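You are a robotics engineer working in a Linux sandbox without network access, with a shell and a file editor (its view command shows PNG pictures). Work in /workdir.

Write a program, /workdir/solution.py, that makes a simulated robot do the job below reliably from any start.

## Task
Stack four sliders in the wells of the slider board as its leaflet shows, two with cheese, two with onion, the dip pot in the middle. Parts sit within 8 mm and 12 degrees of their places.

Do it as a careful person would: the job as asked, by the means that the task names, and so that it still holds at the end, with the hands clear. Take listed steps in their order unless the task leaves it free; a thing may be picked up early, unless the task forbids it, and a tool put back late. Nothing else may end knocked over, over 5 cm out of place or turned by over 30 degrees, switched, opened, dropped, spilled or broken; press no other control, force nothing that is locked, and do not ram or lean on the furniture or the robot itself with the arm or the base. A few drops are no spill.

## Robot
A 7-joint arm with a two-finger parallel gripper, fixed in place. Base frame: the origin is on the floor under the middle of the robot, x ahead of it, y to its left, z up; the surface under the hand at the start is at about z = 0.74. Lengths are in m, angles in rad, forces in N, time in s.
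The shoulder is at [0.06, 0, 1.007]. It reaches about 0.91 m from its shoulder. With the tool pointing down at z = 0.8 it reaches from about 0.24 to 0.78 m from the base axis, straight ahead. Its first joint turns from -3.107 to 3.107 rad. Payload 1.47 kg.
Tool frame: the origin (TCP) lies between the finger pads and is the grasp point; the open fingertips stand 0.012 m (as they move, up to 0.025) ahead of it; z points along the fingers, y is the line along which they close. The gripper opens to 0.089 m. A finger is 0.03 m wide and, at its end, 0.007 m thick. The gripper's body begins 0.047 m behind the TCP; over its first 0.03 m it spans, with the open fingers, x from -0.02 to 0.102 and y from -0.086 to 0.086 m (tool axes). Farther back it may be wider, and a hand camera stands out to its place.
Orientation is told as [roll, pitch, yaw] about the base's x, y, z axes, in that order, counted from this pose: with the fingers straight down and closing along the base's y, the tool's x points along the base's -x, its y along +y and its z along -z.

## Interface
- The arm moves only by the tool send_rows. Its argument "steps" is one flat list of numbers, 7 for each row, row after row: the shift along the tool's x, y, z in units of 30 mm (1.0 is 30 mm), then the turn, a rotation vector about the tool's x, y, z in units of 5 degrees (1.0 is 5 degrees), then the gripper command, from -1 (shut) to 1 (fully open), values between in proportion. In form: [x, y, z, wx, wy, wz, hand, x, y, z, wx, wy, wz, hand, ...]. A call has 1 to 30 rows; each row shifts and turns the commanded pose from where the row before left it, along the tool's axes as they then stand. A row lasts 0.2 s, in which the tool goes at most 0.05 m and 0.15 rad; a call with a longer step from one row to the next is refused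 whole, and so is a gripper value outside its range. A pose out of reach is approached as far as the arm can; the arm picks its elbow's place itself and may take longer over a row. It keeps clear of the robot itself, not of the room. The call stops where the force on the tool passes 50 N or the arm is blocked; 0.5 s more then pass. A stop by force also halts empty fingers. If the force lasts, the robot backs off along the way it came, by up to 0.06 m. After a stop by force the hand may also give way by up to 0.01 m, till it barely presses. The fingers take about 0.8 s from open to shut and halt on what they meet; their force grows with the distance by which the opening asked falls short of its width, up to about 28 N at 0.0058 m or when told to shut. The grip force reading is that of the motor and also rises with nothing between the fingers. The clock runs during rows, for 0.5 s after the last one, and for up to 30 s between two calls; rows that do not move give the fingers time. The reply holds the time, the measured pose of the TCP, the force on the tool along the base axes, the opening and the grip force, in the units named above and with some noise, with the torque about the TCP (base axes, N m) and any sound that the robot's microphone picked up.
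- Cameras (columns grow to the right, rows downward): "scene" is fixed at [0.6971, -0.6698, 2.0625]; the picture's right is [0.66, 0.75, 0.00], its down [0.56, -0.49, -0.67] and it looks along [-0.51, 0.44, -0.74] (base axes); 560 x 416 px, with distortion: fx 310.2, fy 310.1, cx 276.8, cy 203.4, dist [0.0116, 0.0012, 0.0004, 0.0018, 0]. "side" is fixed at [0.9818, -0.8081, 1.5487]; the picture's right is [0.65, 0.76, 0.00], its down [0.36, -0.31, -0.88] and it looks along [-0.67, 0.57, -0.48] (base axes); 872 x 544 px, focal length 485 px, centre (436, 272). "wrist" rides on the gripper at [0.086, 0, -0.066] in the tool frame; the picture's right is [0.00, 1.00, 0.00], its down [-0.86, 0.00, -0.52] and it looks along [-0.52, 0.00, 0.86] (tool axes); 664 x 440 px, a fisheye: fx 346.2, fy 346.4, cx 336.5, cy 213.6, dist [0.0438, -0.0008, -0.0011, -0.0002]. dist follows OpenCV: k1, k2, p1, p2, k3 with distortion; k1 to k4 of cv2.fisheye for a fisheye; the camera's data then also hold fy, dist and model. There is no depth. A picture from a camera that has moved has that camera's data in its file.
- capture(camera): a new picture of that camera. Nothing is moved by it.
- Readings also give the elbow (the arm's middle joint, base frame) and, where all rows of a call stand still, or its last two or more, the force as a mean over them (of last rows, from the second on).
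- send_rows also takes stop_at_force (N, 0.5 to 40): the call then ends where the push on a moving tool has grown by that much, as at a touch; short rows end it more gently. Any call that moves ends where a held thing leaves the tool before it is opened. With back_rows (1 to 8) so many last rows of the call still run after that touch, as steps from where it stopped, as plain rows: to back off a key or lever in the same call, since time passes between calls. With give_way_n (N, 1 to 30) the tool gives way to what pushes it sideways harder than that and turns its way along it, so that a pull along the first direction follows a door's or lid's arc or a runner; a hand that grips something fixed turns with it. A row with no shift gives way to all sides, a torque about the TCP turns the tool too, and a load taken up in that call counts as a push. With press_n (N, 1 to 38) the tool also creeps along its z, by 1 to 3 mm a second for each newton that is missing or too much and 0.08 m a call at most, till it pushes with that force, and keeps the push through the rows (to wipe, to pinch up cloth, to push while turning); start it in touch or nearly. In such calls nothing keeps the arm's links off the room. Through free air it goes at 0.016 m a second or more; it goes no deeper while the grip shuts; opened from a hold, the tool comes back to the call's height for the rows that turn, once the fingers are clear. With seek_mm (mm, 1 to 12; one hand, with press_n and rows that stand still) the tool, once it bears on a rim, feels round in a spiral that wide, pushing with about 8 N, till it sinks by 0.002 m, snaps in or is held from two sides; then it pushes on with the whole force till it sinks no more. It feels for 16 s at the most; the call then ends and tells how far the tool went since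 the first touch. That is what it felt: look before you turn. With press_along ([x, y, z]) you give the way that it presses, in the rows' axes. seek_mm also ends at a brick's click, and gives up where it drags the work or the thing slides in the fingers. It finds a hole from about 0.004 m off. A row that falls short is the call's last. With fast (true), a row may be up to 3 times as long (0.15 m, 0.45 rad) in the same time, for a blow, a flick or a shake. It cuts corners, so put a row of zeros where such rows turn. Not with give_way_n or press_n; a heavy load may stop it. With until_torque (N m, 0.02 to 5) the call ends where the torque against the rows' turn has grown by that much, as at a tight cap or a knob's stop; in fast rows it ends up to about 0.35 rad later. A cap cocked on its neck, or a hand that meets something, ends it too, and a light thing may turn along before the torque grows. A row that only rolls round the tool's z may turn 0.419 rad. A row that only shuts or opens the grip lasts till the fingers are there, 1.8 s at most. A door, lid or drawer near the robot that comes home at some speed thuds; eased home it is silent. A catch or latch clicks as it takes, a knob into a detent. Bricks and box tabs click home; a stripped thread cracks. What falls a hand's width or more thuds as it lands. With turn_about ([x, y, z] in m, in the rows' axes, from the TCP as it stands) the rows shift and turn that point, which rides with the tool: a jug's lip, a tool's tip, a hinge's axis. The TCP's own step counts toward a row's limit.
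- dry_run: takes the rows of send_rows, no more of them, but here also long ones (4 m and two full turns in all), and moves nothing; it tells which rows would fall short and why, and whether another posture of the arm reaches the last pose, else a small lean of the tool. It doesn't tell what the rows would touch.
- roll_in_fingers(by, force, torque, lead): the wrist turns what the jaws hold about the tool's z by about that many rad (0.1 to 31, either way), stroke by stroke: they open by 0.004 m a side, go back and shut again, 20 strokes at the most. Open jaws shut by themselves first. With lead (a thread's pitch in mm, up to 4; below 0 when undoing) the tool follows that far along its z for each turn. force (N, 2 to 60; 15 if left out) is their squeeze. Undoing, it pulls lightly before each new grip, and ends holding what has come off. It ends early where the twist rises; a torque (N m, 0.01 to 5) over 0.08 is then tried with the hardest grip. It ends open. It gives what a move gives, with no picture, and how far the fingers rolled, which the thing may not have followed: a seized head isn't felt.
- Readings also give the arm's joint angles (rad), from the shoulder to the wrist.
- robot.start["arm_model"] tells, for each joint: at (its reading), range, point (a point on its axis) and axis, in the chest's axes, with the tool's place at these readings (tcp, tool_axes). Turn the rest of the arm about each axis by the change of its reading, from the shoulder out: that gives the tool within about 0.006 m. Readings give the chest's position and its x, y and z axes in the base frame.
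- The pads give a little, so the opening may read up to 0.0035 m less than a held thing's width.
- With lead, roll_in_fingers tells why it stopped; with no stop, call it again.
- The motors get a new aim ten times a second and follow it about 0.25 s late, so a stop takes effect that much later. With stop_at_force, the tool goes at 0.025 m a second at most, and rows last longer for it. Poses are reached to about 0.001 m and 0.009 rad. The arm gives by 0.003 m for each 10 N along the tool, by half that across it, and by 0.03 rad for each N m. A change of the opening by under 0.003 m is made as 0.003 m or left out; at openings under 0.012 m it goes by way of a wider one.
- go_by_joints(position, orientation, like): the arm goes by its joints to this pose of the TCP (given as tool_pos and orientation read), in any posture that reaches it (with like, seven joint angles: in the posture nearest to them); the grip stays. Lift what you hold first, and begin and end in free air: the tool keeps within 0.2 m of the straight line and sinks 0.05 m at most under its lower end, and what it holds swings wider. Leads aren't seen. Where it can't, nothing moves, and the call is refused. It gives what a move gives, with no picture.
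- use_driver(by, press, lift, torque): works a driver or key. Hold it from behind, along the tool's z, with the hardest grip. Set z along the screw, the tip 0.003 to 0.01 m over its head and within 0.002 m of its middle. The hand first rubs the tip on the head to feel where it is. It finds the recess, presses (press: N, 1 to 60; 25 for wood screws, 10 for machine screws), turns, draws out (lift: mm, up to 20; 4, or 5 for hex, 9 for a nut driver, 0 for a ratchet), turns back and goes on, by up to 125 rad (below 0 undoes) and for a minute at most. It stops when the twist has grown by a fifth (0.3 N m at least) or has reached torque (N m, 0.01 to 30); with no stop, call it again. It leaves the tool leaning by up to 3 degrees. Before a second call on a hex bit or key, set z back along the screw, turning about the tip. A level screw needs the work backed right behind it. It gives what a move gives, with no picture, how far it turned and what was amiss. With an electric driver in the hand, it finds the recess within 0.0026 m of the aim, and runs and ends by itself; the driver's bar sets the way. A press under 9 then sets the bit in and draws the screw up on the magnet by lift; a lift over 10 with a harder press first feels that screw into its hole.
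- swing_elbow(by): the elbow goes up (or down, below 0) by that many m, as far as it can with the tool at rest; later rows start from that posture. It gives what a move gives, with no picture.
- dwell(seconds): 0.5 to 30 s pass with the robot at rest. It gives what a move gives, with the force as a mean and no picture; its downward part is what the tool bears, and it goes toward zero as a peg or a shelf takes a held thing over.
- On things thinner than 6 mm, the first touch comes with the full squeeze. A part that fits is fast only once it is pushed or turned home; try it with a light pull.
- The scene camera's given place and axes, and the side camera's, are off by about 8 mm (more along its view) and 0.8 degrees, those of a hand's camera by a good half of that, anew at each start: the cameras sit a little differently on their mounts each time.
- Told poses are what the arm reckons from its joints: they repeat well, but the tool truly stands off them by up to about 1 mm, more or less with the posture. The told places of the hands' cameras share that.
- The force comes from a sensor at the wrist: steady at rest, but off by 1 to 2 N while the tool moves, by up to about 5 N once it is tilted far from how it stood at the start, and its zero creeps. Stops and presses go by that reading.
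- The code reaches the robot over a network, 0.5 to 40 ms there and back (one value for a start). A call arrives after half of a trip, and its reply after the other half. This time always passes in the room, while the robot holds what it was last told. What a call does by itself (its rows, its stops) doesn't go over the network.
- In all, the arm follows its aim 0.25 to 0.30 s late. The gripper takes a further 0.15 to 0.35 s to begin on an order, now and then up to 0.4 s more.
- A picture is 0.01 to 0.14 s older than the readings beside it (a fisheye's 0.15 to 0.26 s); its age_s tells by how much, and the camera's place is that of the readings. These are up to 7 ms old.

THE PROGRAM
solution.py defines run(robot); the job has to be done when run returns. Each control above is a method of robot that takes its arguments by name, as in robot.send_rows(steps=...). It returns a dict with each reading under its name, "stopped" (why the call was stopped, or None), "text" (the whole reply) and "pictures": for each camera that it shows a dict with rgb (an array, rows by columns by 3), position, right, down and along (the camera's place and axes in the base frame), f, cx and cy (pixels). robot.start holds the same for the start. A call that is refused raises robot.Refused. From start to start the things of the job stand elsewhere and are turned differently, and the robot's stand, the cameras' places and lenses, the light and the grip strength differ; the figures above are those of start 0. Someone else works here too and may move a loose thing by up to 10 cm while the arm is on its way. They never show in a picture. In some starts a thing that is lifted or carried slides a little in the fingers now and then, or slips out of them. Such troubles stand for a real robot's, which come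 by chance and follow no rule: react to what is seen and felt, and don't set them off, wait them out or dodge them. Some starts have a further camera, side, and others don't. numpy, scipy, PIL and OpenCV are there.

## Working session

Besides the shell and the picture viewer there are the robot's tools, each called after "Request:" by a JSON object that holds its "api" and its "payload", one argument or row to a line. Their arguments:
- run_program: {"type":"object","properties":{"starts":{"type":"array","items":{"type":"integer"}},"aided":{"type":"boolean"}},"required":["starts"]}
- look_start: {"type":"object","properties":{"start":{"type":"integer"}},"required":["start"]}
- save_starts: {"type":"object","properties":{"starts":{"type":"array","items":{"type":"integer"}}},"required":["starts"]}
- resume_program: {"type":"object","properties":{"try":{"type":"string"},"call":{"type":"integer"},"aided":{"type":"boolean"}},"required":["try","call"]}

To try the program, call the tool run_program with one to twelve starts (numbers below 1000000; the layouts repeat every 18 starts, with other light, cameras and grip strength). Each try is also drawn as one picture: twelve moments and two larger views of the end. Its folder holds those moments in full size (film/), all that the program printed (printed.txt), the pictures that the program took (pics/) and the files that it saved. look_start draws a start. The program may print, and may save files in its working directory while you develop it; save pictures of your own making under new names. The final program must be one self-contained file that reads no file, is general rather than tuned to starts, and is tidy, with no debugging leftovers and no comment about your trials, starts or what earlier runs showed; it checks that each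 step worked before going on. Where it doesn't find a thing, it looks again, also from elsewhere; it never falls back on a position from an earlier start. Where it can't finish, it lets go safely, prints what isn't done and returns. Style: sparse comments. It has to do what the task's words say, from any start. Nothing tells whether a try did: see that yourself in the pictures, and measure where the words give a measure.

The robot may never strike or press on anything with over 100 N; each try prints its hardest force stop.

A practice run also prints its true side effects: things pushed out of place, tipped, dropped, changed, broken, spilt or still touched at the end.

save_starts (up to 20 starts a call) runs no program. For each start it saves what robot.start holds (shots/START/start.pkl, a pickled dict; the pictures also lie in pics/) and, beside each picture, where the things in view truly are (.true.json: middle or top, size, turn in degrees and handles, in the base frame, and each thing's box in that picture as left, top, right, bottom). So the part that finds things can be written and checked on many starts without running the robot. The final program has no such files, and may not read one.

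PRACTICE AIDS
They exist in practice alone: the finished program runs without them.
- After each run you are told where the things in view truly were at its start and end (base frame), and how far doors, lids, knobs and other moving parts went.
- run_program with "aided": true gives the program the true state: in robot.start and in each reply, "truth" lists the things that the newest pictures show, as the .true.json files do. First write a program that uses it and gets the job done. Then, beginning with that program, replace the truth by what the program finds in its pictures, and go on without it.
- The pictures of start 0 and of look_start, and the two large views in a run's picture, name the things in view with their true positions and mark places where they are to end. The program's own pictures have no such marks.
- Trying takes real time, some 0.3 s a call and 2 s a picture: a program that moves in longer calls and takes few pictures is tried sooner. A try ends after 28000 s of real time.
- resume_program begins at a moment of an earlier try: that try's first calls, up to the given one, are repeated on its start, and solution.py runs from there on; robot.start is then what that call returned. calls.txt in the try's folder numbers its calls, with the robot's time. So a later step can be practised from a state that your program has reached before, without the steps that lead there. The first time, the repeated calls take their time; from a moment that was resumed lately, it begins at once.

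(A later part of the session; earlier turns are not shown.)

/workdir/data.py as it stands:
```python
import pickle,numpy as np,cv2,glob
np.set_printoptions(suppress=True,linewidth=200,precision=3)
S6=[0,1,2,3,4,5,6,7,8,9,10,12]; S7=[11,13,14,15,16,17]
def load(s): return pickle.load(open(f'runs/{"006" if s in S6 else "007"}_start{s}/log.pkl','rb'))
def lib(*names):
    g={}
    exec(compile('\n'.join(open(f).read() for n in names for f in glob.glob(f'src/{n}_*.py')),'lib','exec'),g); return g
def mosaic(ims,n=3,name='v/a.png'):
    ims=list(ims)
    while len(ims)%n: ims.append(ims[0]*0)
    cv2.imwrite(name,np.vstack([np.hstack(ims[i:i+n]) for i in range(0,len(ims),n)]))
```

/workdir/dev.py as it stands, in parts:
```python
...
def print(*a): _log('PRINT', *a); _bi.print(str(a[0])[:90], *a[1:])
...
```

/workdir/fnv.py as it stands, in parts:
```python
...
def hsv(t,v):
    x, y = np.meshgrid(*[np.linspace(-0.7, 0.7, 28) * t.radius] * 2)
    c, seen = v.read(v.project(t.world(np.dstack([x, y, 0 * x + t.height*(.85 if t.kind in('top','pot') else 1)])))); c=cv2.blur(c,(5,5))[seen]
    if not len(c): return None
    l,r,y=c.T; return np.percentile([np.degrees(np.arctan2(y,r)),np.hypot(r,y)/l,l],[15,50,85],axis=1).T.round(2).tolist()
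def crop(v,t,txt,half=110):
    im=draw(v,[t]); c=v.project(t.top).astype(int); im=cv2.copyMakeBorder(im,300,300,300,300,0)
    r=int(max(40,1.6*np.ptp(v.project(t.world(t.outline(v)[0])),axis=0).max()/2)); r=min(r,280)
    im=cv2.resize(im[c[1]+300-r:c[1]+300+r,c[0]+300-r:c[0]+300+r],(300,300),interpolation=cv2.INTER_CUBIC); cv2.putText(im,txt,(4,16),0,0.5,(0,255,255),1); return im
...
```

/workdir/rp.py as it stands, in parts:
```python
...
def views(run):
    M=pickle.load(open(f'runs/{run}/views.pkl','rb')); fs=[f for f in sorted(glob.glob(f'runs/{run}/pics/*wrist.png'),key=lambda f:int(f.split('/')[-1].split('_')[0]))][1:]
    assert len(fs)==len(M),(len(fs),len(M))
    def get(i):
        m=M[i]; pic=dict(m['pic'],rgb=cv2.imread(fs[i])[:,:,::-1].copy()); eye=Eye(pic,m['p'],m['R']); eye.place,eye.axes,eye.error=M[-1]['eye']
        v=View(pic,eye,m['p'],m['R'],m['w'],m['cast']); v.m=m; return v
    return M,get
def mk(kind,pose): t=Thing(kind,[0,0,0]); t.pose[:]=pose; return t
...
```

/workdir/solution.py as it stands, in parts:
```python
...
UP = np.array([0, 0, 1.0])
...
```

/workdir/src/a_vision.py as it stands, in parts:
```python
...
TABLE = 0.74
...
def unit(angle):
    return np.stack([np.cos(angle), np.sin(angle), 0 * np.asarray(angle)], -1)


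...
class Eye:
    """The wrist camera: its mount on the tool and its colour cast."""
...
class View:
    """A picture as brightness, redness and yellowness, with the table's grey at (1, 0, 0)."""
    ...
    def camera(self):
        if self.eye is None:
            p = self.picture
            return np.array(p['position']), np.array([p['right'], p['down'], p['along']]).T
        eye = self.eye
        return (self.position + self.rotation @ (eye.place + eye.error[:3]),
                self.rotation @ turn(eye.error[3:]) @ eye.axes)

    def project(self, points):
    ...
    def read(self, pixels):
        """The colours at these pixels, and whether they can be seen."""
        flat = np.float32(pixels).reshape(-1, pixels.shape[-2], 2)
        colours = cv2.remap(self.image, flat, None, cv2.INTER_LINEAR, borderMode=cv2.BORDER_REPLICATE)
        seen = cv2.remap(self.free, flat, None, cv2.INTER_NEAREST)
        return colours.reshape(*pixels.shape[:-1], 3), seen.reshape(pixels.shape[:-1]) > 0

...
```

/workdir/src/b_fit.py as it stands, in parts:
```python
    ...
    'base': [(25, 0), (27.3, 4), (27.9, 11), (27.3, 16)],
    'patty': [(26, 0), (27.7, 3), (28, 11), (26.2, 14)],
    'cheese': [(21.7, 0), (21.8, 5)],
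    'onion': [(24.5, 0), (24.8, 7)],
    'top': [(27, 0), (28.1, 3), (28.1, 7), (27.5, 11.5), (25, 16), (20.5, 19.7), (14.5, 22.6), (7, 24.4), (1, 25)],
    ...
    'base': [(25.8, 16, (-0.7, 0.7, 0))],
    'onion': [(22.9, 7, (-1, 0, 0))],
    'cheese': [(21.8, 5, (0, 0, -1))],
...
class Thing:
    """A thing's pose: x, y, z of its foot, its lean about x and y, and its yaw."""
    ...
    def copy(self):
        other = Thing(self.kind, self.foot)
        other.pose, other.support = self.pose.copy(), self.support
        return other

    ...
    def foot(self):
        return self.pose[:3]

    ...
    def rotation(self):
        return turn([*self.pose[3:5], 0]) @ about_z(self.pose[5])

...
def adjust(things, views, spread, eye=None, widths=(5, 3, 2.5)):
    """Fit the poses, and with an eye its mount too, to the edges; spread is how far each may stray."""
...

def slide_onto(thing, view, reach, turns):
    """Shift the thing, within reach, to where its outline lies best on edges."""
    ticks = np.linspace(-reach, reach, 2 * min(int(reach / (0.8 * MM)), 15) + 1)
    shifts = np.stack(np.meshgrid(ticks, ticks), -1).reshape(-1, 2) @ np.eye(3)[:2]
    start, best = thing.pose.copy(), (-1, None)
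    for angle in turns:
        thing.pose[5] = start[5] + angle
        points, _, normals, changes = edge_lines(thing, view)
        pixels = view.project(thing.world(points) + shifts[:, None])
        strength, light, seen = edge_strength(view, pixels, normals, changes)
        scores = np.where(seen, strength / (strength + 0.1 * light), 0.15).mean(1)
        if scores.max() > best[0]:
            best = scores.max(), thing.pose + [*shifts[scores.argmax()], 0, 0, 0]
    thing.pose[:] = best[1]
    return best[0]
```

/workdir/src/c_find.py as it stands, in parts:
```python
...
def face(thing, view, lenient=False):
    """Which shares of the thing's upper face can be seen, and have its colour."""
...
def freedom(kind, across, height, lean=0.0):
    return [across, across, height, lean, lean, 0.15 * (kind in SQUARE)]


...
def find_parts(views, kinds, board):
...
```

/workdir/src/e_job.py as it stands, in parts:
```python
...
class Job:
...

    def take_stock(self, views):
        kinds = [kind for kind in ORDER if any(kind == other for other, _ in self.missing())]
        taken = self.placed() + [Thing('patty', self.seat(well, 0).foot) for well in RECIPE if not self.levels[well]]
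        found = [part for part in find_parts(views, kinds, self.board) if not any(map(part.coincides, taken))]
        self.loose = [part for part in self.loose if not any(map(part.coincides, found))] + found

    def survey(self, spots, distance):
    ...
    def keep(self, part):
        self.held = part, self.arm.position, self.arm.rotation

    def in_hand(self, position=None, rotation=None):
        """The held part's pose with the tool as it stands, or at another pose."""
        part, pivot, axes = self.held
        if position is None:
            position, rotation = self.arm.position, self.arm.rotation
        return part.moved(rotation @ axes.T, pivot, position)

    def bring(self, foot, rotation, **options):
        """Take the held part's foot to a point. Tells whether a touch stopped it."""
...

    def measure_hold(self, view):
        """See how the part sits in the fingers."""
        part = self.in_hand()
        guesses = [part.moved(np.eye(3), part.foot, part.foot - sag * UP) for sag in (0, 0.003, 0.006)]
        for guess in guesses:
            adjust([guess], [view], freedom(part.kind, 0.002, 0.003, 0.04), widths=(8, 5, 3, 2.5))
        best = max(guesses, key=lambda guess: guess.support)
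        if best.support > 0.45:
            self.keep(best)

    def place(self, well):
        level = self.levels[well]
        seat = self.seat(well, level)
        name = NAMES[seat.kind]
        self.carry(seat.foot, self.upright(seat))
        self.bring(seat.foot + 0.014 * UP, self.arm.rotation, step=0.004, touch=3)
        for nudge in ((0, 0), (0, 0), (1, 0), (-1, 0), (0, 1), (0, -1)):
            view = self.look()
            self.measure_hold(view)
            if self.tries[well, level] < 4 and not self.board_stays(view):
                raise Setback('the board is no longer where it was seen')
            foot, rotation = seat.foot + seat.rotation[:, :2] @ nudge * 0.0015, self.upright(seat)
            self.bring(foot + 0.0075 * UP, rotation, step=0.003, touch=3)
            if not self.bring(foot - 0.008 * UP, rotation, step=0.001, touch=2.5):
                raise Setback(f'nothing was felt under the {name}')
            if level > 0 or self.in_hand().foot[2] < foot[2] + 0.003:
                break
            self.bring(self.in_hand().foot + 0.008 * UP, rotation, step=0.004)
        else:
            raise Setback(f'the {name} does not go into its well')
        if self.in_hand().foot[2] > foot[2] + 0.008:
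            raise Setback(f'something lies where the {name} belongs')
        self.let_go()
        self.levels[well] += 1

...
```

```bash
cd /workdir && cat > hs.py <<'E'
import sys,re,glob,numpy as np
np.set_printoptions(suppress=True,precision=1,linewidth=200)
D={}
for f in [f for p in sys.argv[1:] for f in glob.glob(f'runs/{p}/trace.txt')]:
    yaw=0
    for l in open(f):
        m=re.search(r'CALIB board (\[.*?\])',l)
        if m: p=eval(m[1]); yaw=np.radians(42)
        m=re.search(r'(HOLD0|HOLD1|LETGO|PLACED) (?:\(.*?\) )?(\w+) \[.*?\] lean (\S+) sup (\S+) ERR (\[.*?\]) tilt (\d+)',l)
        if m:
            e=np.array(eval(m[5]))
            if np.linalg.norm(e)<15:
                c,s=np.cos(yaw),np.sin(yaw); D.setdefault((m[2],m[1]),[]).append([c*e[0]+s*e[1],-s*e[0]+c*e[1],e[2],float(m[3]),float(m[6]),float(m[4])])
        m=re.search(r'STOCK (\w+) (\[.*?\]) lean (\S+) sup (\S+) ERR (\[.*?\])',l)
        if m and np.linalg.norm(eval(m[5])[:2])>8 and m[1] not in('onion','top'): print('FP?',f[5:16],l[:95].strip())
for k in sorted(D):
    a=np.array(D[k]); print('%-7s %-6s'%k,len(a),'mean',a.mean(0)[:5],'sd',a.std(0)[:3],'max',abs(a).max(0)[:5],'minsup %.2f'%a[:,5].min())
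E
python hs.py '01[478]_*' | uniq | cut -c1-150
```

```text
FP? 017_start4/ 41.3 STOCK patty [553.6, 666.4, 756.3] lean 0.0 sup 0.66 ERR [166.6, 26.4, 16.3] tilt 0
FP? 017_start4/ 278.8 STOCK patty [553.6, 666.4, 756.3] lean 0.0 sup 0.66 ERR [166.6, 26.4, 16.3] tilt 0
base    HOLD0  72 mean [-0.3 -0.  -0.2  0.2  0. ] sd [0.6 0.6 0.9] max [1.6 1.6 3.3 0.6 1. ] minsup 0.73
base    HOLD1  72 mean [-0.6 -0.  -0.4  0.7  0. ] sd [0.7 0.5 0.7] max [2.6 1.2 2.3 2.  1. ] minsup 0.75
base    LETGO  72 mean [-0.7 -0.  -0.4  0.7  0. ] sd [0.7 0.6 0.7] max [2.3 1.8 1.9 2.  1. ] minsup 0.75
base    PLACED 72 mean [-0.8 -0.  -0.3  0.   0. ] sd [0.8 0.6 0.6] max [2.8 1.7 1.5 0.  0. ] minsup 0.00
cheese  HOLD0  34 mean [-0.2  0.1 -0.4  0.2  0.1] sd [0.6 0.5 0.6] max [1.4 1.2 1.7 0.6 1. ] minsup 0.77
cheese  HOLD1  34 mean [ 1.2  0.  -0.6  4.1  0.1] sd [0.9 0.5 0.6] max [2.4 1.1 2.1 5.  1. ] minsup 0.74
cheese  LETGO  34 mean [ 1.2 -0.  -0.5  0.3  3.6] sd [0.9 0.6 0.6] max [3.3 1.3 2.3 1.  5. ] minsup 0.74
cheese  PLACED 34 mean [ 0.9 -0.2  0.2  0.   0. ] sd [0.9 0.7 0.6] max [2.1 1.6 1.3 0.  0. ] minsup 0.00
onion   HOLD0  18 mean [-0.6  0.1 -0.4  0.2  0. ] sd [0.6 0.7 0.8] max [2.1 1.6 2.1 0.5 0. ] minsup 0.89
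onion   HOLD1  18 mean [-1.1  0.1 -1.6  1.5  0. ] sd [1.  0.6 2.1] max [3.1 1.1 6.9 3.9 0. ] minsup 0.67
onion   LETGO  18 mean [-1.1  0.1 -1.6  1.2  0.5] sd [1.  0.5 2.3] max [3.2 0.9 7.7 4.1 3. ] minsup 0.67
onion   PLACED 17 mean [-1.1 -0.2  0.2  0.   0. ] sd [0.9 0.7 0.6] max [2.9 1.5 1.3 0.  0. ] minsup 0.00
patty   HOLD0  69 mean [-0.3 -0.1 -0.2  0.2  0. ] sd [0.5 0.8 0.8] max [1.6 2.6 2.6 0.6 1. ] minsup 0.80
patty   HOLD1  69 mean [-1.1 -0.  -1.2  0.5  0. ] sd [0.7 0.6 0.8] max [2.6 1.5 2.7 1.1 1. ] minsup 0.64
patty   LETGO  68 mean [-1.1  0.1 -1.2  0.5  0. ] sd [0.6 0.5 0.7] max [2.4 1.2 2.7 1.1 1. ] minsup 0.64
patty   PLACED 68 mean [-1.4 -0.1 -0.3  0.   0. ] sd [0.8 0.6 0.6] max [3.  1.5 1.5 0.  0. ] minsup 0.00
pot     HOLD0  18 mean [-0.2  0.   0.3  0.2  0. ] sd [0.5 0.5 1.1] max [1.2 1.  3.2 0.4 0. ] minsup 0.85
pot     HOLD1  18 mean [ 0.  -0.1  0.2  0.6  0. ] sd [0.5 0.5 0.6] max [1.2 1.1 1.2 1.1 0. ] minsup 0.73
pot     LETGO  18 mean [ 0.  -0.1  0.3  0.6  0. ] sd [0.6 0.5 0.5] max [1.3 1.1 1.2 1.1 0. ] minsup 0.73
pot     PLACED 18 mean [-0.  -0.  -0.3  0.   0. ] sd [0.6 0.5 0.6] max [1.5 1.  1.5 0.  0. ] minsup 0.00
top     HOLD0  51 mean [-0.6 -0.2 -0.3  0.2  0. ] sd [0.6 0.7 1.2] max [1.8 1.8 6.8 0.4 0. ] minsup 0.85
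top     HOLD1  51 mean [-0.6  0.  -0.2  1.2  0. ] sd [0.5 0.6 1.2] max [1.8 1.2 6.8 2.  0. ] minsup 0.83
top     LETGO  51 mean [-0.6  0.  -0.1  1.2  0. ] sd [0.6 0.6 1.1] max [2.3 1.4 6.5 2.  0. ] minsup 0.83
top     PLACED 51 mean [-1.  -0.   0.2  0.   0. ] sd [0.7 0.6 0.6] max [3.5 1.4 1.3 0.  0. ] minsup 0.00
```

```bash
cd /workdir && cat > x2.py <<'E'
import sys,re,glob,numpy as np
for f in sorted(glob.glob('runs/01[13478]_*/trace.txt')):
    L=open(f).read().split('\n'); pic=None
    for i,l in enumerate(L):
        if ' PIC ' in l: pic=l.split()[-1]
        m=re.search(r'HOLD0 (\w+) .* ERR (\[.*?\]) tilt (\d+)',l)
        if m and 2.4<np.linalg.norm(eval(m[2]))<15:
            pre=[x for x in L[:i] if 'settle_pose' in x][-1]; post=[x for x in L[i:] if 'HOLD1' in x][0]
            print(f[5:16],pic,m[1],'pick',re.search(r'ERR (\[.*?\])',pre)[1],'hold0',m[2],m[3],'hold1',re.search(r'ERR (\[.*?\])',post)[1])
E
python x2.py
```

```text
011_start3/ 17 pot pick [-0.3, -0.1, 0.1] hold0 [0.0, -1.1, 5.2] 0 hold1 [-1.0, -0.7, 0.5]Traceback (most recent call last):
  File "/workdir/x2.py", line 8, in <module>
    pre=[x for x in L[:i] if 'settle_pose' in x][-1]; post=[x for x in L[i:] if 'HOLD1' in x][0]
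                                                           ~~~~~~~~~~~~~~~~~~~~~~~~~~~~~~~~~~^^^
IndexError: list index out of range
```

```bash
cd /workdir && sed -i "s/01\[13478\]/01[478]/" x2.py && python x2.py
```

```text
014_start1/ 45 patty pick [0.6, 0.2, -0.5] hold0 [0.6, -2.3, -0.5] 0 hold1 [-0.7, -1.0, -1.7]
014_start3/ 33 patty pick [-0.7, -0.1, -0.5] hold0 [-1.0, -0.3, 2.6] 0 hold1 [-1.4, -0.8, -0.7]
014_start3/ 50 patty pick [-0.9, 0.4, -0.5] hold0 [1.3, -2.3, -0.0] 0 hold1 [-0.9, -0.9, -0.8]
017_start10 17 base pick [-0.4, -0.2, 0.6] hold0 [-0.7, 0.1, 3.3] 0 hold1 [-0.6, 0.5, 1.1]
017_start11 18 pot pick [0.3, -0.3, 0.3] hold0 [-0.3, -0.2, 2.5] 0 hold1 [-0.2, 0.5, 0.9]
017_start8/ 45 patty pick [0.5, -0.4, 0.1] hold0 [1.5, -1.9, 0.4] 0 hold1 [-0.5, -1.5, -1.0]
018_start12 29 base pick [-0.7, -0.8, -1.9] hold0 [0.1, -1.7, -2.1] 1 hold1 [-0.1, -0.9, -1.5]
018_start12 33 patty pick [-0.4, -1.1, -1.6] hold0 [-1.0, -0.5, -2.2] 0 hold1 [-1.7, -1.1, -2.3]
018_start12 71 top pick [-0.7, -1.0, -1.5] hold0 [-1.4, -1.2, -1.9] 0 hold1 [-1.2, -0.5, -1.2]
018_start13 73 top pick [0.6, -0.4, 0.5] hold0 [0.6, -0.7, -6.8] 0 hold1 [0.6, -0.7, -6.8]
018_start15 59 onion pick [-0.8, -0.6, -1.0] hold0 [-0.6, -2.4, -1.3] 0 hold1 [-1.8, -2.5, -5.9]
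018_start17 13 pot pick [-0.6, 0.1, -0.1] hold0 [-0.3, -0.2, 3.2] 0 hold1 [0.1, 0.5, 0.5]
```

```bash
cd /workdir && grep -B22 -A22 "PIC 73$" runs/018_start13/trace.txt | cut -c1-175; grep -B16 -A3 "PIC 50$" runs/014_start3/trace.txt | cut -c1-175
```

```text
 526.1 PICK top [88.1, 543.6, 743.7] lean 0.0 sup 0.97 ERR [0.1, -0.4, 0.2] tilt 0
 526.1 PLAN twist 0 tilt 0 gap 101.7
 528.5    . 398 [0.0883, 0.5436, 0.8799] [0.004, -0.003, -1.623] F [0.1, -0.8, -0.4] w 0.0703 0.0 q 1.8 0.4 -0.3 1.9 0.1 1.0 -0.1 
 529.5    . 399 [0.0877, 0.5433, 0.88] [0.0, -0.004, -1.623] F [0.2, -0.5, -0.3] w 0.0703 0.0 q 1.8 0.3 -0.3 1.9 0.1 0.9 -0.1 
 529.5 PIC 71
 529.5 follow top [88.4, 543.4, 743.3] lean 0.0 sup 0.98 ERR [0.4, -0.6, -0.2] tilt 0
 529.5 settle_pose top [88.5, 543.4, 743.2] lean 0.0 sup 0.98 ERR [0.5, -0.6, -0.3] tilt 0
 533.5    . 401 [0.0882, 0.5436, 0.7986] [-0.005, 0.001, -1.623] F [0.2, -0.6, -0.4] w 0.0703 0.0 q 1.8 0.5 -0.3 1.9 0.2 0.8 -0.1 
 534.5    . 402 [0.0882, 0.5436, 0.7988] [-0.005, 0.001, -1.623] F [0.2, -0.7, -0.3] w 0.0703 0.0 q 1.8 0.5 -0.3 1.9 0.2 0.8 -0.1 
 534.5 PIC 72
 534.5 follow top [88.6, 543.7, 744.0] lean 0.0 sup 0.95 ERR [0.6, -0.3, 0.5] tilt 0
 534.5 settle_pose top [88.6, 543.6, 744.0] lean 0.0 sup 0.96 ERR [0.6, -0.4, 0.5] tilt 0
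 537.3    . 404 [0.0879, 0.5438, 0.7678] [-0.005, 0.001, -1.623] F [0.1, -1.0, 0.0] w 0.0703 0.0 q 1.7 0.5 -0.2 1.9 0.2 0.7 -0.1 
 539.0    . 405 [0.088, 0.5438, 0.7679] [-0.005, 0.001, -1.623] F [0.1, -1.1, 0.5] w 0.0548 3.0 q 1.7 0.5 -0.2 1.9 0.2 0.7 -0.1 
 540.0    . 406 [0.088, 0.5438, 0.7679] [-0.005, 0.001, -1.623] F [0.1, -1.0, 0.5] w 0.0548 3.4 q 1.7 0.5 -0.2 1.9 0.2 0.7 -0.1 
 541.0    . 407 [0.088, 0.5438, 0.7679] [-0.005, 0.001, -1.623] F [0.0, -0.9, 0.5] w 0.0548 3.6 q 1.7 0.5 -0.2 1.9 0.2 0.7 -0.1 
 541.0 GRIPPED 0.0548 3.6
 541.0 PLACE (-1, 1) top [280.8, 453.6, 786.5] lean 0.0 sup 0.00 ERR [-70.2, 75.6, 0.0] tilt 0
 542.4    . 408 [0.0873, 0.5438, 0.8266] [-0.005, 0.003, -1.623] F [0.4, -0.8, -0.4] w 0.0544 2.3 q 1.8 0.4 -0.3 1.9 0.2 0.8 -0.1 
 544.7    . 409 [0.2805, 0.4547, 0.8256] [-0.009, 0.002, -2.409] F [0.5, -0.6, -0.2] w 0.0544 1.8 q 1.6 0.3 -0.5 2.1 0.2 0.8 0.2 
 545.5    . 410 [0.2803, 0.4537, 0.8244] [-0.009, 0.003, -2.407] F [0.1, -0.6, -0.3] w 0.0544 2.7 q 1.6 0.3 -0.5 2.1 0.2 0.8 0.2 
 546.5    . 411 [0.2803, 0.4538, 0.8246] [-0.009, 0.003, -2.407] F [0.1, -0.7, -0.4] w 0.0544 2.5 q 1.6 0.3 -0.5 2.1 0.2 0.8 0.2 
 546.5 PIC 73
 546.5 HOLD0 top [280.6, 453.4, 800.7] lean 0.3 sup 0.96 ERR [0.6, -0.7, -6.8] tilt 0
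 546.5 HOLD1 top [280.6, 453.4, 800.7] lean 0.3 sup 0.96 ERR [0.6, -0.7, -6.8] tilt 0
 547.7    . 413 [0.281, 0.4547, 0.8178] [-0.009, 0.003, -2.407] F [-0.4, -0.5, -0.2] w 0.0544 2.4 q 1.6 0.4 -0.5 2.1 0.3 0.7 0.2 
 551.5    . 414 [0.2811, 0.4543, 0.8039] [-0.009, 0.003, -2.407] F [0.2, -1.3, 0.7] w 0.0544 2.1 q 1.6 0.4 -0.5 2.1 0.3 0.7 0.2 stopped in row 16: the force on the tool change
 551.5 LETGO top [281.4, 453.9, 780.0] lean 0.3 sup 0.96 ERR [0.4, -1.2, -6.5] tilt 0
 552.8    . 415 [0.2811, 0.4543, 0.8039] [-0.009, 0.003, -2.407] F [0.1, -1.3, 0.0] w 0.0699 0.0 q 1.6 0.4 -0.5 2.1 0.3 0.7 0.2 
 553.8    . 416 [0.2811, 0.4543, 0.8039] [-0.009, 0.003, -2.407] F [0.2, -1.3, 0.1] w 0.0699 0.0 q 1.6 0.4 -0.5 2.1 0.3 0.7 0.2 
 555.1    . 417 [0.2798, 0.4543, 0.8792] [-0.009, 0.003, -2.407] F [0.1, -0.7, -0.4] w 0.0699 0.0 q 1.6 0.2 -0.5 2.0 0.2 0.9 0.3 
 555.1 PLACED (-1, 1) top [280.8, 453.6, 786.5] lean 0.0 sup 0.00 ERR [-0.2, -1.4, 0.0] tilt 0
 556.7    . 418 [0.3459, 0.434, 0.9094] [0.0, 0.398, -2.149] F [0.1, -0.8, -0.1] w 0.0888 0.0 q 1.6 0.0 -0.6 2.3 0.0 0.4 -0.0 
 557.7    . 419 [0.3459, 0.4348, 0.909] [0.0, 0.398, -2.15] F [-0.1, -0.9, -0.1] w 0.0888 0.1 q 1.6 0.0 -0.6 2.3 0.0 0.4 -0.0 
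 557.7 PIC 74
 557.7 follow board [354.4, 449.5, 739.5] lean 0.0 sup 0.99 ERR [0.4, -0.5, 0.0] tilt 0 dyaw -0.1
 557.7 follow pot [354.1, 449.2, 751.7] lean 0.1 sup 0.99 ERR [0.2, -0.8, -0.3] tilt 0
 557.7 follow onion [359.4, 523.6, 781.1] lean 0.1 sup 0.87 ERR [-68.6, 75.6, -0.4] tilt 0
 557.7 follow top [427.9, 445.8, 788.4] lean 0.1 sup 0.96 ERR [0.9, -1.2, -0.1] tilt 0
 557.7 follow top [281.1, 453.8, 786.4] lean 0.2 sup 0.93 ERR [0.1, -1.2, -0.1] tilt 0
 557.7 follow top [351.3, 376.6, 786.4] lean 0.3 sup 0.94 ERR [0.3, -1.3, -0.1] tilt 0
 557.7 PICK top [212.0, 675.0, 743.9] lean 0.0 sup 0.97 ERR [-69.0, 220.0, -42.6] tilt 0
 557.7 PLAN twist 0 tilt 0 gap 111.2
 559.7    . 421 [0.2135, 0.6752, 0.88] [0.005, 0.0, -1.8] F [0.5, -0.6, 0.4] w 0.0699 0.0 q 1.5 0.9 -0.3 0.9 0.2 1.3 -0.1 
 560.7    . 422 [0.2122, 0.6757, 0.8798] [0.004, 0.002, -1.798] F [0.2, -1.0, 0.0] w 0.0699 0.1 q 1.5 0.9 -0.3 0.9 0.3 1.3 -0.1 
 318.9 settle_pose patty [511.5, 164.5, 740.3] lean 0.0 sup 0.90 ERR [-0.5, 0.5, 0.3] tilt 0
 323.5    . 238 [0.5102, 0.1646, 0.7838] [0.0, -0.002, -2.789] F [0.0, -0.2, 0.3] w 0.07 0.1 q6 0.62 q7 -0.12 
 324.5    . 239 [0.5101, 0.1645, 0.7837] [0.0, -0.002, -2.791] F [0.2, -0.2, 0.2] w 0.07 0.0 q6 0.62 q7 -0.12 
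 324.5 PIC 49
 324.5 follow patty [511.0, 164.4, 739.4] lean 0.0 sup 0.80 ERR [-1.0, 0.4, -0.6] tilt 0
 324.5 settle_pose patty [511.1, 164.4, 739.5] lean 0.0 sup 0.84 ERR [-0.9, 0.4, -0.5] tilt 0
 326.7    . 241 [0.5103, 0.1646, 0.7667] [-0.001, -0.003, -2.789] F [0.1, -0.2, 1.0] w 0.07 0.6 q6 0.58 q7 -0.13 stopped in row 7: the force on the tool changed by as much as 
 329.1    . 242 [0.5105, 0.1666, 0.7699] [-0.004, 0.002, -2.794] F [-2.0, 1.7, 7.6] w 0.0548 5.1 q6 0.58 q7 -0.13 
 330.1    . 243 [0.5105, 0.1666, 0.7699] [-0.004, 0.002, -2.793] F [-1.8, 1.6, 7.7] w 0.0548 4.9 q6 0.58 q7 -0.13 
 331.1    . 244 [0.5105, 0.1666, 0.7699] [-0.004, 0.002, -2.793] F [-1.9, 1.7, 7.4] w 0.0548 4.7 q6 0.58 q7 -0.13 
 331.1 GRIPPED 0.0548 4.7
 331.1 PLACE (-1, -1) patty [323.4, 362.0, 767.6] lean 0.0 sup 0.00 ERR [64.4, -81.0, -0.4] tilt 0
 332.6    . 245 [0.5096, 0.1669, 0.8282] [0.004, 0.0, -2.794] F [-0.2, 0.0, -0.5] w 0.0545 3.7 q6 0.73 q7 -0.07 
 335.4    . 246 [0.3223, 0.3639, 0.8274] [-0.007, 0.007, -2.457] F [-0.1, -0.2, -0.3] w 0.0545 3.9 q6 0.68 q7 0.25 
 336.8    . 247 [0.3228, 0.3642, 0.812] [-0.008, 0.007, -2.457] F [0.3, 0.0, -0.3] w 0.0545 3.1 q6 0.63 q7 0.25 
 337.8    . 248 [0.323, 0.3644, 0.8124] [-0.008, 0.007, -2.457] F [0.2, -0.1, -0.2] w 0.0545 3.0 q6 0.63 q7 0.25 
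 337.8 PIC 50
 337.8 HOLD0 patty [324.3, 362.7, 782.0] lean 0.4 sup 0.84 ERR [1.3, -2.3, -0.0] tilt 0
 337.8 HOLD1 patty [322.2, 364.1, 781.2] lean 0.8 sup 0.85 ERR [-0.9, -0.9, -0.8] tilt 0
 339.0    . 250 [0.3247, 0.3629, 0.8062] [-0.008, 0.007, -2.457] F [0.0, -0.3, -0.2] w 0.0545 3.2 q6 0.62 q7 0.24 
```

```bash
cd /workdir && cat > x3.py <<'E'
from fnv import *
ims=[]
for run,i in (('018_start13',73),('018_start13',69),('018_start15',53),('018_start15',59),('018_start13',57),('018_start13',61),('018_start13',33),('018_start13',17),('018_start13',13),('018_start12',50),('018_start12',52),('017_start4',7)):
    M,get=views(run); v=get(i); m=M[i]
    if m['held']: t=mk(*m['held'])
    elif run=='018_start12': t=Thing('onion',[.312,.631,.7815])
    else:
        t=Thing('patty',[.5536,.6664,.7563]); v=get(6)
    ims.append(cv2.resize(crop(v,t,f'{run[9:]} {i}'),(450,450)))
mosaic(ims,4)
E
python x3.py
```

```text
(no output)
```

View /workdir/v/a.png

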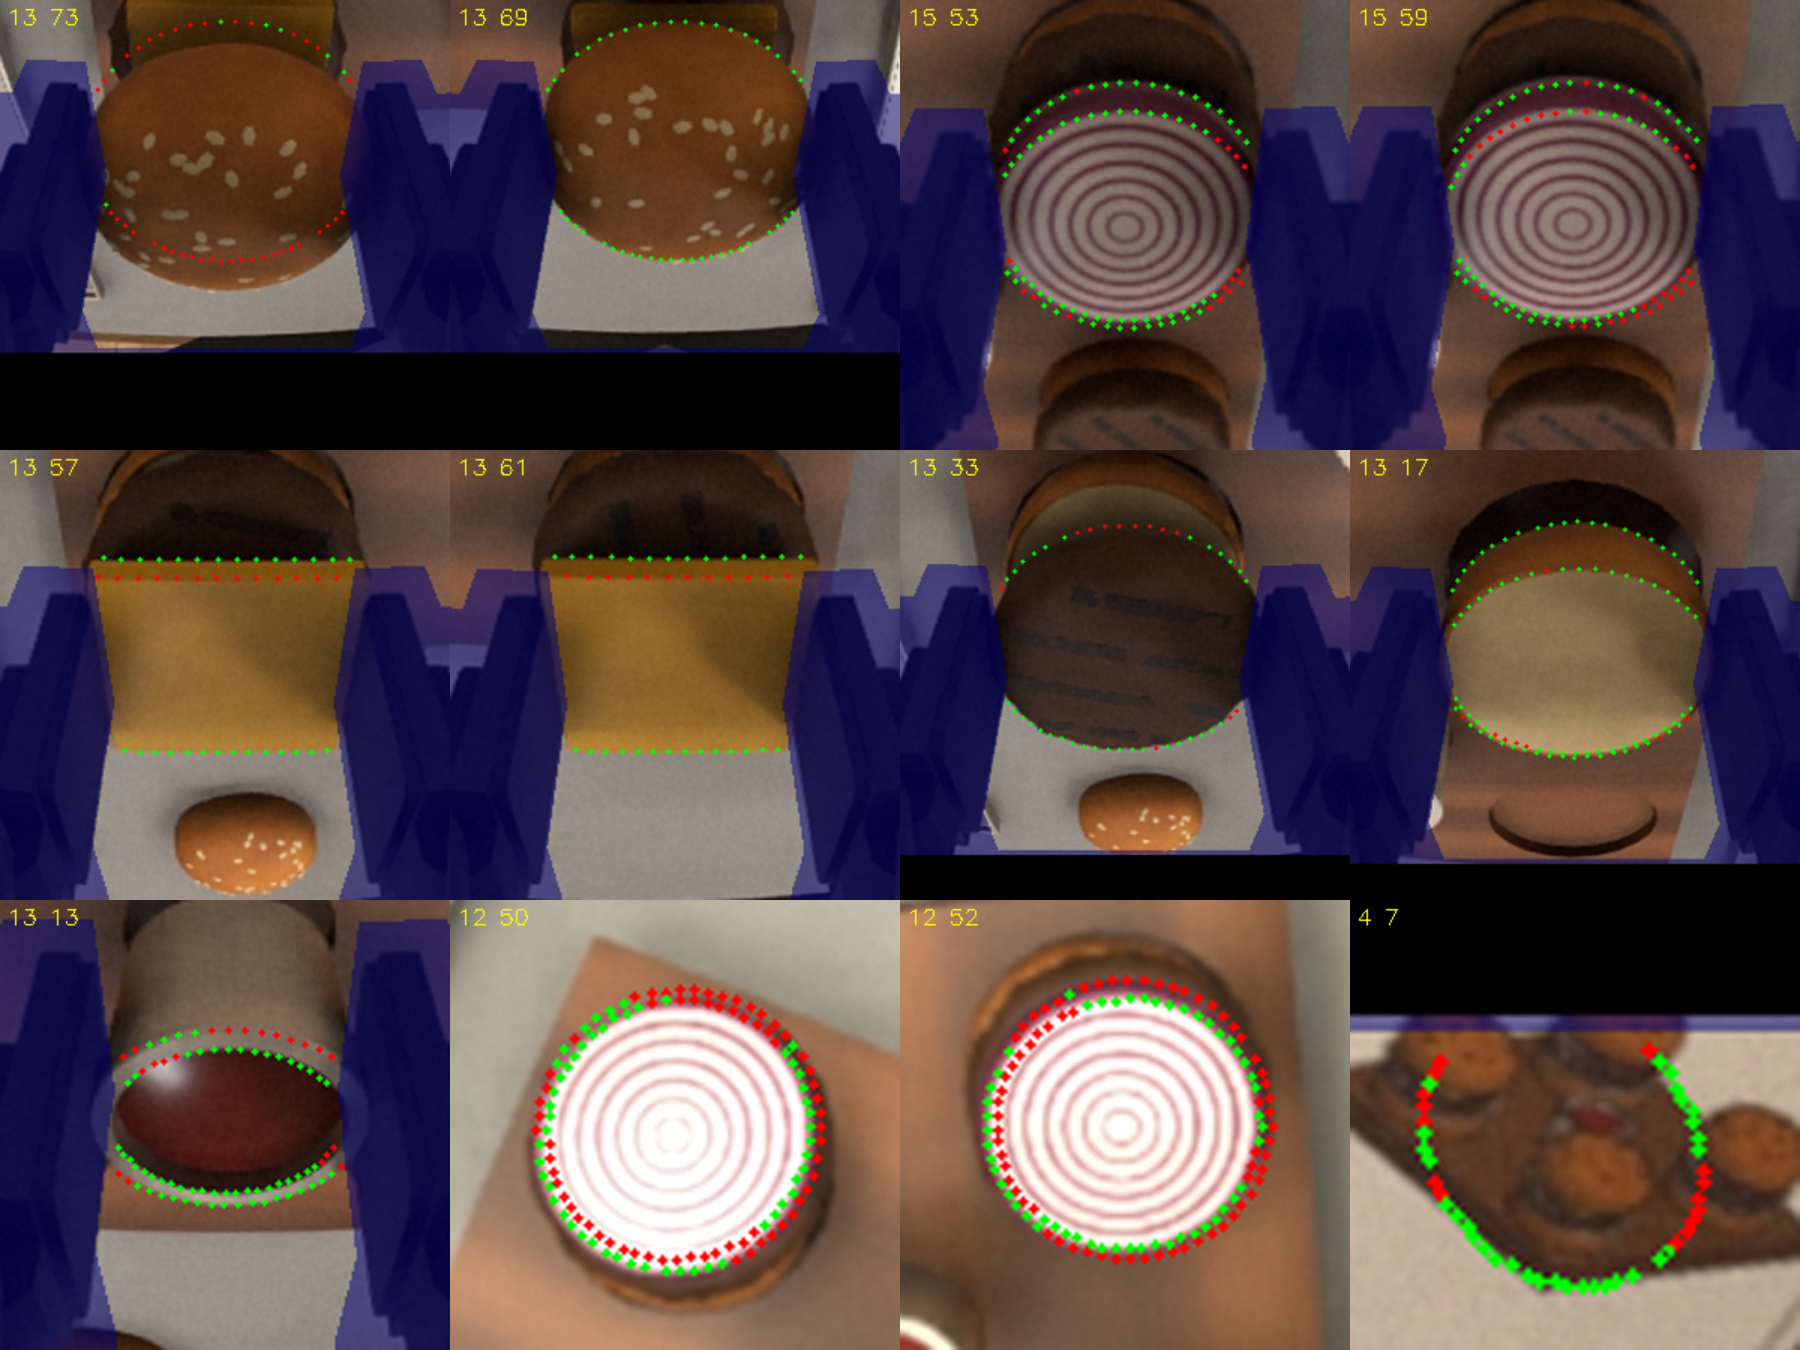

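```bash
cd /workdir && python - <<'E'
s=open('src/b_fit.py').read()
s=s.replace('''def slide_onto(thing, view, reach, turns):
    """Shift the thing, within reach, to where its outline lies best on edges."""''','''def slide_onto(thing, view, reach, turns=(0,), plane=((1, 0, 0), (0, 1, 0))):
    """Shift the thing within a plane to where its outline lies best on edges."""''')
s=s.replace(".reshape(-1, 2) @ np.eye(3)[:2]",".reshape(-1, 2) @ np.array(plane)")
open('src/b_fit.py','w').write(s)
E
cat > x4.py <<'E'
from rp import *
import sys,re
K={'dip pot':'pot','bun base':'base','grilled patty':'patty','cheese square':'cheese','onion slice':'onion','bun top':'top'}
S=[]
for run in sorted(r[5:] for r in glob.glob('runs/01[478]_*')):
    M,get=views(run)
    for i,m in enumerate(M):
        if not m['held']: continue
        t=mk(*m['held']); T=[x for x in m['truth'] if K.get(x['name'])==t.kind]
        x=min(T,key=lambda x:np.linalg.norm(x['centre']-t.foot)); f=np.array(x['centre'])-[0,0,t.height/2]
        if np.linalg.norm(f-t.foot)<0.012:
            v=get(i); v.picture={k:x for k,x in v.picture.items() if k!='rgb'}; v.image=v.image.astype(np.float16); S.append((run,i,t.kind,t.pose,f,{k:x for k,x in v.__dict__.items() if k not in('eye','m')},v.eye.__dict__))
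pickle.dump(S,open('/tmp/hold.pkl','wb')); print(len(S))
E
python x4.py; cat > x5.py <<'E'
from rp import *
import sys
S=pickle.load(open('/tmp/hold.pkl','rb')); rng=np.random.default_rng(0)
def hold(part,view,R):
    stays,slid=part.copy(),part.copy()
    slide_onto(slid,view,0.012,plane=R.T[[0,2]])
    for g in (stays,slid): adjust([g],[view],freedom(part.kind,SX,SZ),widths=(4,3,2.5))
    best=slid if slid.support>stays.support+0.1 else stays
    return best if best.support>0.4 else part
SX,SZ=float(sys.argv[1]),float(sys.argv[2]); D={}
if len(sys.argv)>3: exec(sys.argv[3],G)
for run,i,kind,pose,f,vd,ed in S:
    v=View.__new__(View); v.__dict__.update(vd); v.image=v.image.astype(np.float32); v.eye=Eye.__new__(Eye); v.eye.__dict__.update(ed)
    R=v.rotation
    for name,d in (('none',0*f),('z',R[:,2]*rng.uniform(.002,.009)*rng.choice([-1,1])),('x',R[:,0]*rng.uniform(.002,.008)*rng.choice([-1,1]))):
        t=mk(kind,pose); 
        if np.linalg.norm(t.foot-f)>0.0024: t.foot[:]=f
        t.foot[:]+=d; o=hold(t,v,R); e=(o.foot-f)*1000; D.setdefault((kind,name),[]).append([e@R[:,0],e@R[:,1],e[2],o.support])
for k in sorted(D):
    a=np.array(D[k]); print('%-7s %-5s'%k,len(a),'mean',a.mean(0)[:3].round(1),'sd',a.std(0)[:3].round(1),'max',abs(a).max(0)[:3].round(1),'minsup %.2f'%a[:,3].min())
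E
python x5.py 0.001 0.001
```

```text
262
base    none  72 mean [-0.6 -0.  -0.4] sd [0.6 0.5 0.7] max [2.  1.1 1.8] minsup 0.72
base    x     72 mean [-0.8  0.  -0.5] sd [0.6 0.5 0.7] max [2.5 1.1 2.2] minsup 0.70
base    z     72 mean [-0.7  0.  -0.5] sd [0.6 0.5 0.7] max [2.3 1.1 2. ] minsup 0.72
cheese  none  34 mean [-0.6 -0.1 -0.5] sd [0.6 0.5 0.6] max [1.9 1.2 1.7] minsup 0.71
cheese  x     34 mean [-0.7 -0.1 -0.7] sd [1.7 0.5 1.1] max [8.2 1.3 4.8] minsup 0.71
cheese  z     34 mean [-0.6 -0.1 -0.6] sd [1.7 0.5 1.1] max [8.3 1.4 4.8] minsup 0.72
onion   none  18 mean [-1.  -0.2 -0.7] sd [0.6 0.6 0.8] max [2.3 1.1 2.7] minsup 0.65
onion   x     18 mean [-1.5 -0.1 -1.2] sd [0.7 0.5 0.7] max [2.7 1.  2.7] minsup 0.65
onion   z     18 mean [-1.4 -0.1 -1.2] sd [0.7 0.5 0.7] max [2.8 0.9 2.7] minsup 0.67
patty   none  69 mean [-0.7  0.  -0.8] sd [0.7 0.6 0.8] max [3.3 1.8 2.8] minsup 0.62
patty   x     69 mean [-1.3  0.  -1.8] sd [1.2 0.6 2.4] max [ 4.9  1.6 12.4] minsup 0.44
patty   z     69 mean [-1.1  0.  -1.7] sd [1.9 0.6 3.2] max [ 8.3  1.7 17.5] minsup 0.49
pot     none  18 mean [-0.2  0.1  0.1] sd [0.4 0.5 0.6] max [1.  1.2 1.1] minsup 0.72
pot     x     18 mean [-0.5  0.1 -0.2] sd [0.7 0.5 0.7] max [1.8 1.2 1.6] minsup 0.68
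pot     z     18 mean [-0.5  0.1 -0.2] sd [0.6 0.5 0.6] max [1.5 1.2 1.4] minsup 0.70
top     none  51 mean [-0.5  0.   0.2] sd [0.5 0.5 0.6] max [1.6 1.3 1.6] minsup 0.72
top     x     51 mean [-0.4  0.1  0.3] sd [0.6 0.5 0.7] max [1.7 1.3 1.8] minsup 0.68
top     z     51 mean [-0.4  0.1  0.3] sd [0.6 0.5 0.7] max [1.6 1.2 1.6] minsup 0.70
```

```bash
cd /workdir && python - <<'E'
s=open('src/b_fit.py').read()
s=s.replace('''turns=(0,), plane=((1, 0, 0), (0, 1, 0))):
    """Shift the thing within a plane to where its outline lies best on edges."""''','''turns=(0,), axes=((1, 0, 0), (0, 1, 0))):
    """Shift the thing along these axes to where its outline lies best on edges."""''')
s=s.replace("np.stack(np.meshgrid(ticks, ticks), -1).reshape(-1, 2) @ np.array(plane)","np.stack(np.meshgrid(*[ticks] * len(axes)), -1).reshape(-1, len(axes)) @ np.array(axes)")
open('src/b_fit.py','w').write(s)
s=open('x5.py').read()
a=s.index("    stays,slid"); b=s.index("    return best")
s=s[:a]+'''    guesses=[part.copy() for _ in range(3)]
    slide_onto(guesses[1],view,0.012,axes=[R[:,2]]); slide_onto(guesses[2],view,0.01,axes=[R[:,0]])
    for g in guesses: adjust([g],[view],freedom(part.kind,SX,SZ),widths=(4,3,2.5))
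    best=guesses[np.argmax([g.support+b for g,b in zip(guesses,(0.1,0.04,0))])]
'''+s[b:]
open('x5.py','w').write(s)
E
python x5.py 0.001 0.001; python x5.py 0.001 0.001 "SHAPES['patty']=[(26, 0), (27.5, 3), (27.7, 11), (25.8, 14)]; SHAPES['onion']=[(24.3,0),(24.6,7)]; RINGS['onion']=[(22.7,7,(-1,0,0))]" | grep "patty\|onion"
```

```text
base    none  72 mean [-0.6 -0.  -0.4] sd [0.6 0.5 0.7] max [2.  1.1 1.8] minsup 0.72
base    x     72 mean [-0.6  0.  -0.4] sd [0.6 0.5 0.7] max [2.  1.1 1.8] minsup 0.71
base    z     72 mean [-0.6 -0.  -0.3] sd [0.6 0.5 0.7] max [2.  1.1 1.8] minsup 0.72
cheese  none  34 mean [-0.6 -0.1 -0.5] sd [0.6 0.5 0.6] max [1.9 1.2 1.7] minsup 0.71
cheese  x     34 mean [ 0.7 -0.1  0.5] sd [3.1 0.5 2.3] max [8.5 1.2 6.6] minsup 0.71
cheese  z     34 mean [-0.3 -0.1 -0.3] sd [1.7 0.5 1.3] max [8.8 1.2 6.3] minsup 0.71
onion   none  18 mean [-0.9 -0.2 -0.6] sd [0.5 0.6 0.7] max [1.9 1.1 2.2] minsup 0.65
onion   x     18 mean [-1.3 -0.2 -1.4] sd [2.  0.6 1.9] max [6.1 0.9 8.2] minsup 0.70
onion   z     18 mean [-0.9 -0.2 -0.5] sd [0.5 0.6 0.7] max [1.9 1.  2.2] minsup 0.64
patty   none  69 mean [-0.7  0.1 -0.8] sd [0.6 0.6 0.7] max [2.  1.8 2.1] minsup 0.61
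patty   x     69 mean [-0.3  0.  -0.6] sd [2.  0.6 1.4] max [8.1 1.8 6.4] minsup 0.48
patty   z     69 mean [-0.6  0.1 -1.7] sd [1.1 0.6 3.5] max [ 7.1  1.8 15.2] minsup 0.49
pot     none  18 mean [-0.2  0.1  0.1] sd [0.4 0.5 0.6] max [1.  1.2 1.1] minsup 0.72
pot     x     18 mean [-0.2  0.1  0. ] sd [0.4 0.5 0.6] max [1.  1.2 1.1] minsup 0.68
pot     z     18 mean [-0.2  0.1  0.1] sd [0.4 0.5 0.6] max [0.9 1.2 1.1] minsup 0.72
top     none  51 mean [-0.5  0.   0.2] sd [0.5 0.5 0.6] max [1.6 1.3 1.6] minsup 0.72
top     x     51 mean [-0.5  0.   0.2] sd [0.5 0.5 0.7] max [1.6 1.2 1.6] minsup 0.70
top     z     51 mean [-0.5  0.   0.2] sd [0.5 0.5 0.6] max [1.6 1.2 1.6] minsup 0.70
onion   none  18 mean [-0.6 -0.1 -0.4] sd [0.5 0.6 0.7] max [1.5 0.9 1.9] minsup 0.65
onion   x     18 mean [-0.8 -0.1 -0.6] sd [0.7 0.5 0.7] max [2.6 0.9 2. ] minsup 0.71
onion   z     18 mean [-0.5 -0.1 -0.3] sd [0.5 0.5 0.7] max [1.5 0.9 1.9] minsup 0.65
patty   none  69 mean [-0.5  0.  -0.4] sd [0.6 0.5 0.7] max [1.7 1.5 1.8] minsup 0.63
patty   x     69 mean [-0.4  0.  -0.4] sd [1.  0.6 0.8] max [5.2 1.5 2.2] minsup 0.51
patty   z     69 mean [-0.4  0.  -0.9] sd [1.1 0.6 3.2] max [ 7.3  1.5 15.8] minsup 0.56
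```

```bash
cd /workdir && python - <<'E'
s=open('src/b_fit.py').read()
s=s.replace("[(26, 0), (27.7, 3), (28, 11), (26.2, 14)]","[(26, 0), (27.5, 3), (27.8, 11), (25.9, 14)]")
s=s.replace("[(24.5, 0), (24.8, 7)]","[(24.3, 0), (24.7, 7)]").replace("(22.9, 7,","(22.75, 7,")
open('src/b_fit.py','w').write(s)
s=open('src/e_job.py').read()
a=s.index("    def measure_hold(self"); b=s.index("    def place(self")
s=s[:a]+'''    def measure_hold(self, view):
        """See whether the part sits as it was gripped, or has slid along or across the fingers."""
        guesses = []
        for axis, doubt in ((None, 0), (2, 0.08), (0, 0.18)):
            part = self.in_hand()
            if axis is not None:
                slide_onto(part, view, 0.01, axes=[self.arm.rotation[:, axis]])
            adjust([part], [view], freedom(part.kind, 0.001, 0.001), widths=(4, 3, 2.5))
            guesses.append((part.support - doubt, part))
        best = max(guesses, key=lambda guess: guess[0])[1]
        if best.support > 0.4:
            self.keep(best)

'''+s[b:]
s=s.replace("self.bring(foot - 0.008 * UP, rotation, step=0.001, touch=2.5)","self.bring(foot - 0.012 * UP, rotation, step=0.001, touch=2.5)")
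s=s.replace('''        found = [part for part in find_parts(views, kinds, self.board) if not any(map(part.coincides, taken))]
''','''        found = [part for part in find_parts(views, kinds, self.board)
                 if self.is_real(part) and not any(map(part.coincides, taken))]
''')
s=s.replace('''    def take_stock(self, views):''','''    def is_real(self, part):
        """Behind the board stands the leaflet, with pictures of the parts."""
        behind = (part.foot - self.board.foot) @ unit(self.board.pose[5]) > 0.13
        return not behind or (part.support > 0.76 and part.foot[2] < TABLE + 0.017)

    def take_stock(self, views):''')
open('src/e_job.py','w').write(s)
E
cat > x6.py <<'E'
# colour margins of the stock in the survey views, and of onions everywhere
from fnv import *
for run in sorted(r[5:] for r in glob.glob('runs/01[478]_*')):
    M,get=views(run); V=[get(i) for i in range(5,11)]; out={}
    for k,p in M[12]['loose']:
        t=mk(k,p); vs=sorted([v for v in V if face(t,v)[0]>0.8 and np.linalg.norm((v.camera()[0]-t.foot)[:2])<0.3],key=lambda v:np.linalg.norm(v.camera()[0]-t.foot))
        if not vs: continue
        out.setdefault(k,[]).append((max(face(t,v)[1] for v in vs),t.support))
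        if k=='onion': h=hsv(t,vs[0]); c=vs[0].project(t.top).astype(int); rgb=vs[0].picture['rgb'][c[1]-10:c[1]+10,c[0]-10:c[0]+10].reshape(-1,3).mean(0).round()
    print(run[4:],' '.join('%s %.2f'%(k,min(a)[0]) for k,a in sorted(out.items())),[x[1] for x in h],rgb,V[0].cast.round(2))
E
python x6.py; grep -h STOCK runs/01[478]_*/trace.txt | awk '{k=$3; s=$10; if(!(k in m)||s<m[k])m[k]=s} END{for(k in m)print k,m[k]}'
```

```text
start1 base 1.00 cheese 1.00 onion 1.00 patty 1.00 top 0.96 [-23.95, 0.2, 1.2] [157. 125. 120.] [1.08 1.   0.9 ]
start2 base 1.00 cheese 1.00 onion 1.00 patty 1.00 top 0.95 [-22.85, 0.19, 1.23] [180. 145. 143.] [1.07 1.   0.93]
start3 base 1.00 cheese 1.00 onion 1.00 patty 1.00 top 0.96 [-23.47, 0.2, 1.15] [189. 156. 149.] [1.04 1.   0.89]
start4 base 1.00 cheese 1.00 onion 1.00 patty 1.00 top 0.96 [-24.03, 0.19, 1.19] [208. 171. 169.] [1.06 1.   0.92]
start5 base 1.00 cheese 1.00 onion 1.00 patty 1.00 top 0.95 [-25.23, 0.19, 1.24] [181. 148. 145.] [1.06 1.   0.91]
start6 base 0.99 cheese 1.00 onion 1.00 patty 1.00 top 0.96 [-21.5, 0.2, 1.15] [179. 141. 136.] [1.09 1.   0.91]
start10 base 1.00 cheese 1.00 onion 1.00 patty 1.00 top 0.96 [-23.36, 0.2, 1.3] [222. 172. 162.] [1.11 1.   0.88]
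start11 base 1.00 cheese 1.00 onion 1.00 patty 1.00 top 0.95 [-22.64, 0.18, 1.15] [179. 151. 151.] [1.02 1.   0.94]
start4 base 1.00 cheese 1.00 onion 1.00 patty 0.70 top 0.96 [-23.61, 0.19, 1.19] [210. 173. 170.] [1.06 1.   0.93]
start7 base 1.00 cheese 1.00 onion 1.00 patty 1.00 top 0.97 [-22.02, 0.2, 1.31] [204. 160. 153.] [1.1 1.  0.9]
start8 base 1.00 cheese 1.00 onion 1.00 patty 0.99 top 0.97 [-25.78, 0.19, 1.16] [168. 140. 140.] [1.03 1.   0.93]
start9 base 1.00 cheese 1.00 onion 1.00 patty 1.00 top 0.96 [-22.18, 0.21, 1.22] [188. 147. 140.] [1.09 1.   0.89]
start12 base 1.00 cheese 1.00 onion 1.00 patty 1.00 top 0.91 [-23.23, 0.19, 1.32] [249. 212. 203.] [1.03 1.   0.9 ]
start13 base 1.00 cheese 1.00 onion 1.00 patty 1.00 top 0.93 [-27.7, 0.18, 1.33] [229. 189. 190.] [1.06 1.   0.94]
start14 base 1.00 cheese 1.00 onion 1.00 patty 1.00 top 0.96 [-26.47, 0.19, 1.37] [203. 163. 153.] [1.08 1.   0.87]
start15 base 1.00 cheese 1.00 onion 1.00 patty 1.00 top 0.95 [-23.92, 0.19, 1.34] [214. 172. 169.] [1.08 1.   0.92]
start16 base 1.00 cheese 1.00 onion 1.00 patty 1.00 top 0.96 [-23.99, 0.2, 1.17] [188. 159. 158.] [1.02 1.   0.93]
start17 base 1.00 cheese 1.00 onion 1.00 patty 1.00 top 0.96 [-24.23, 0.2, 1.25] [201. 163. 152.] [1.06 1.   0.87]
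base 0.73
cheese 0.81
pot 0.86
onion 0.81
top 0.89
patty 0.66
```

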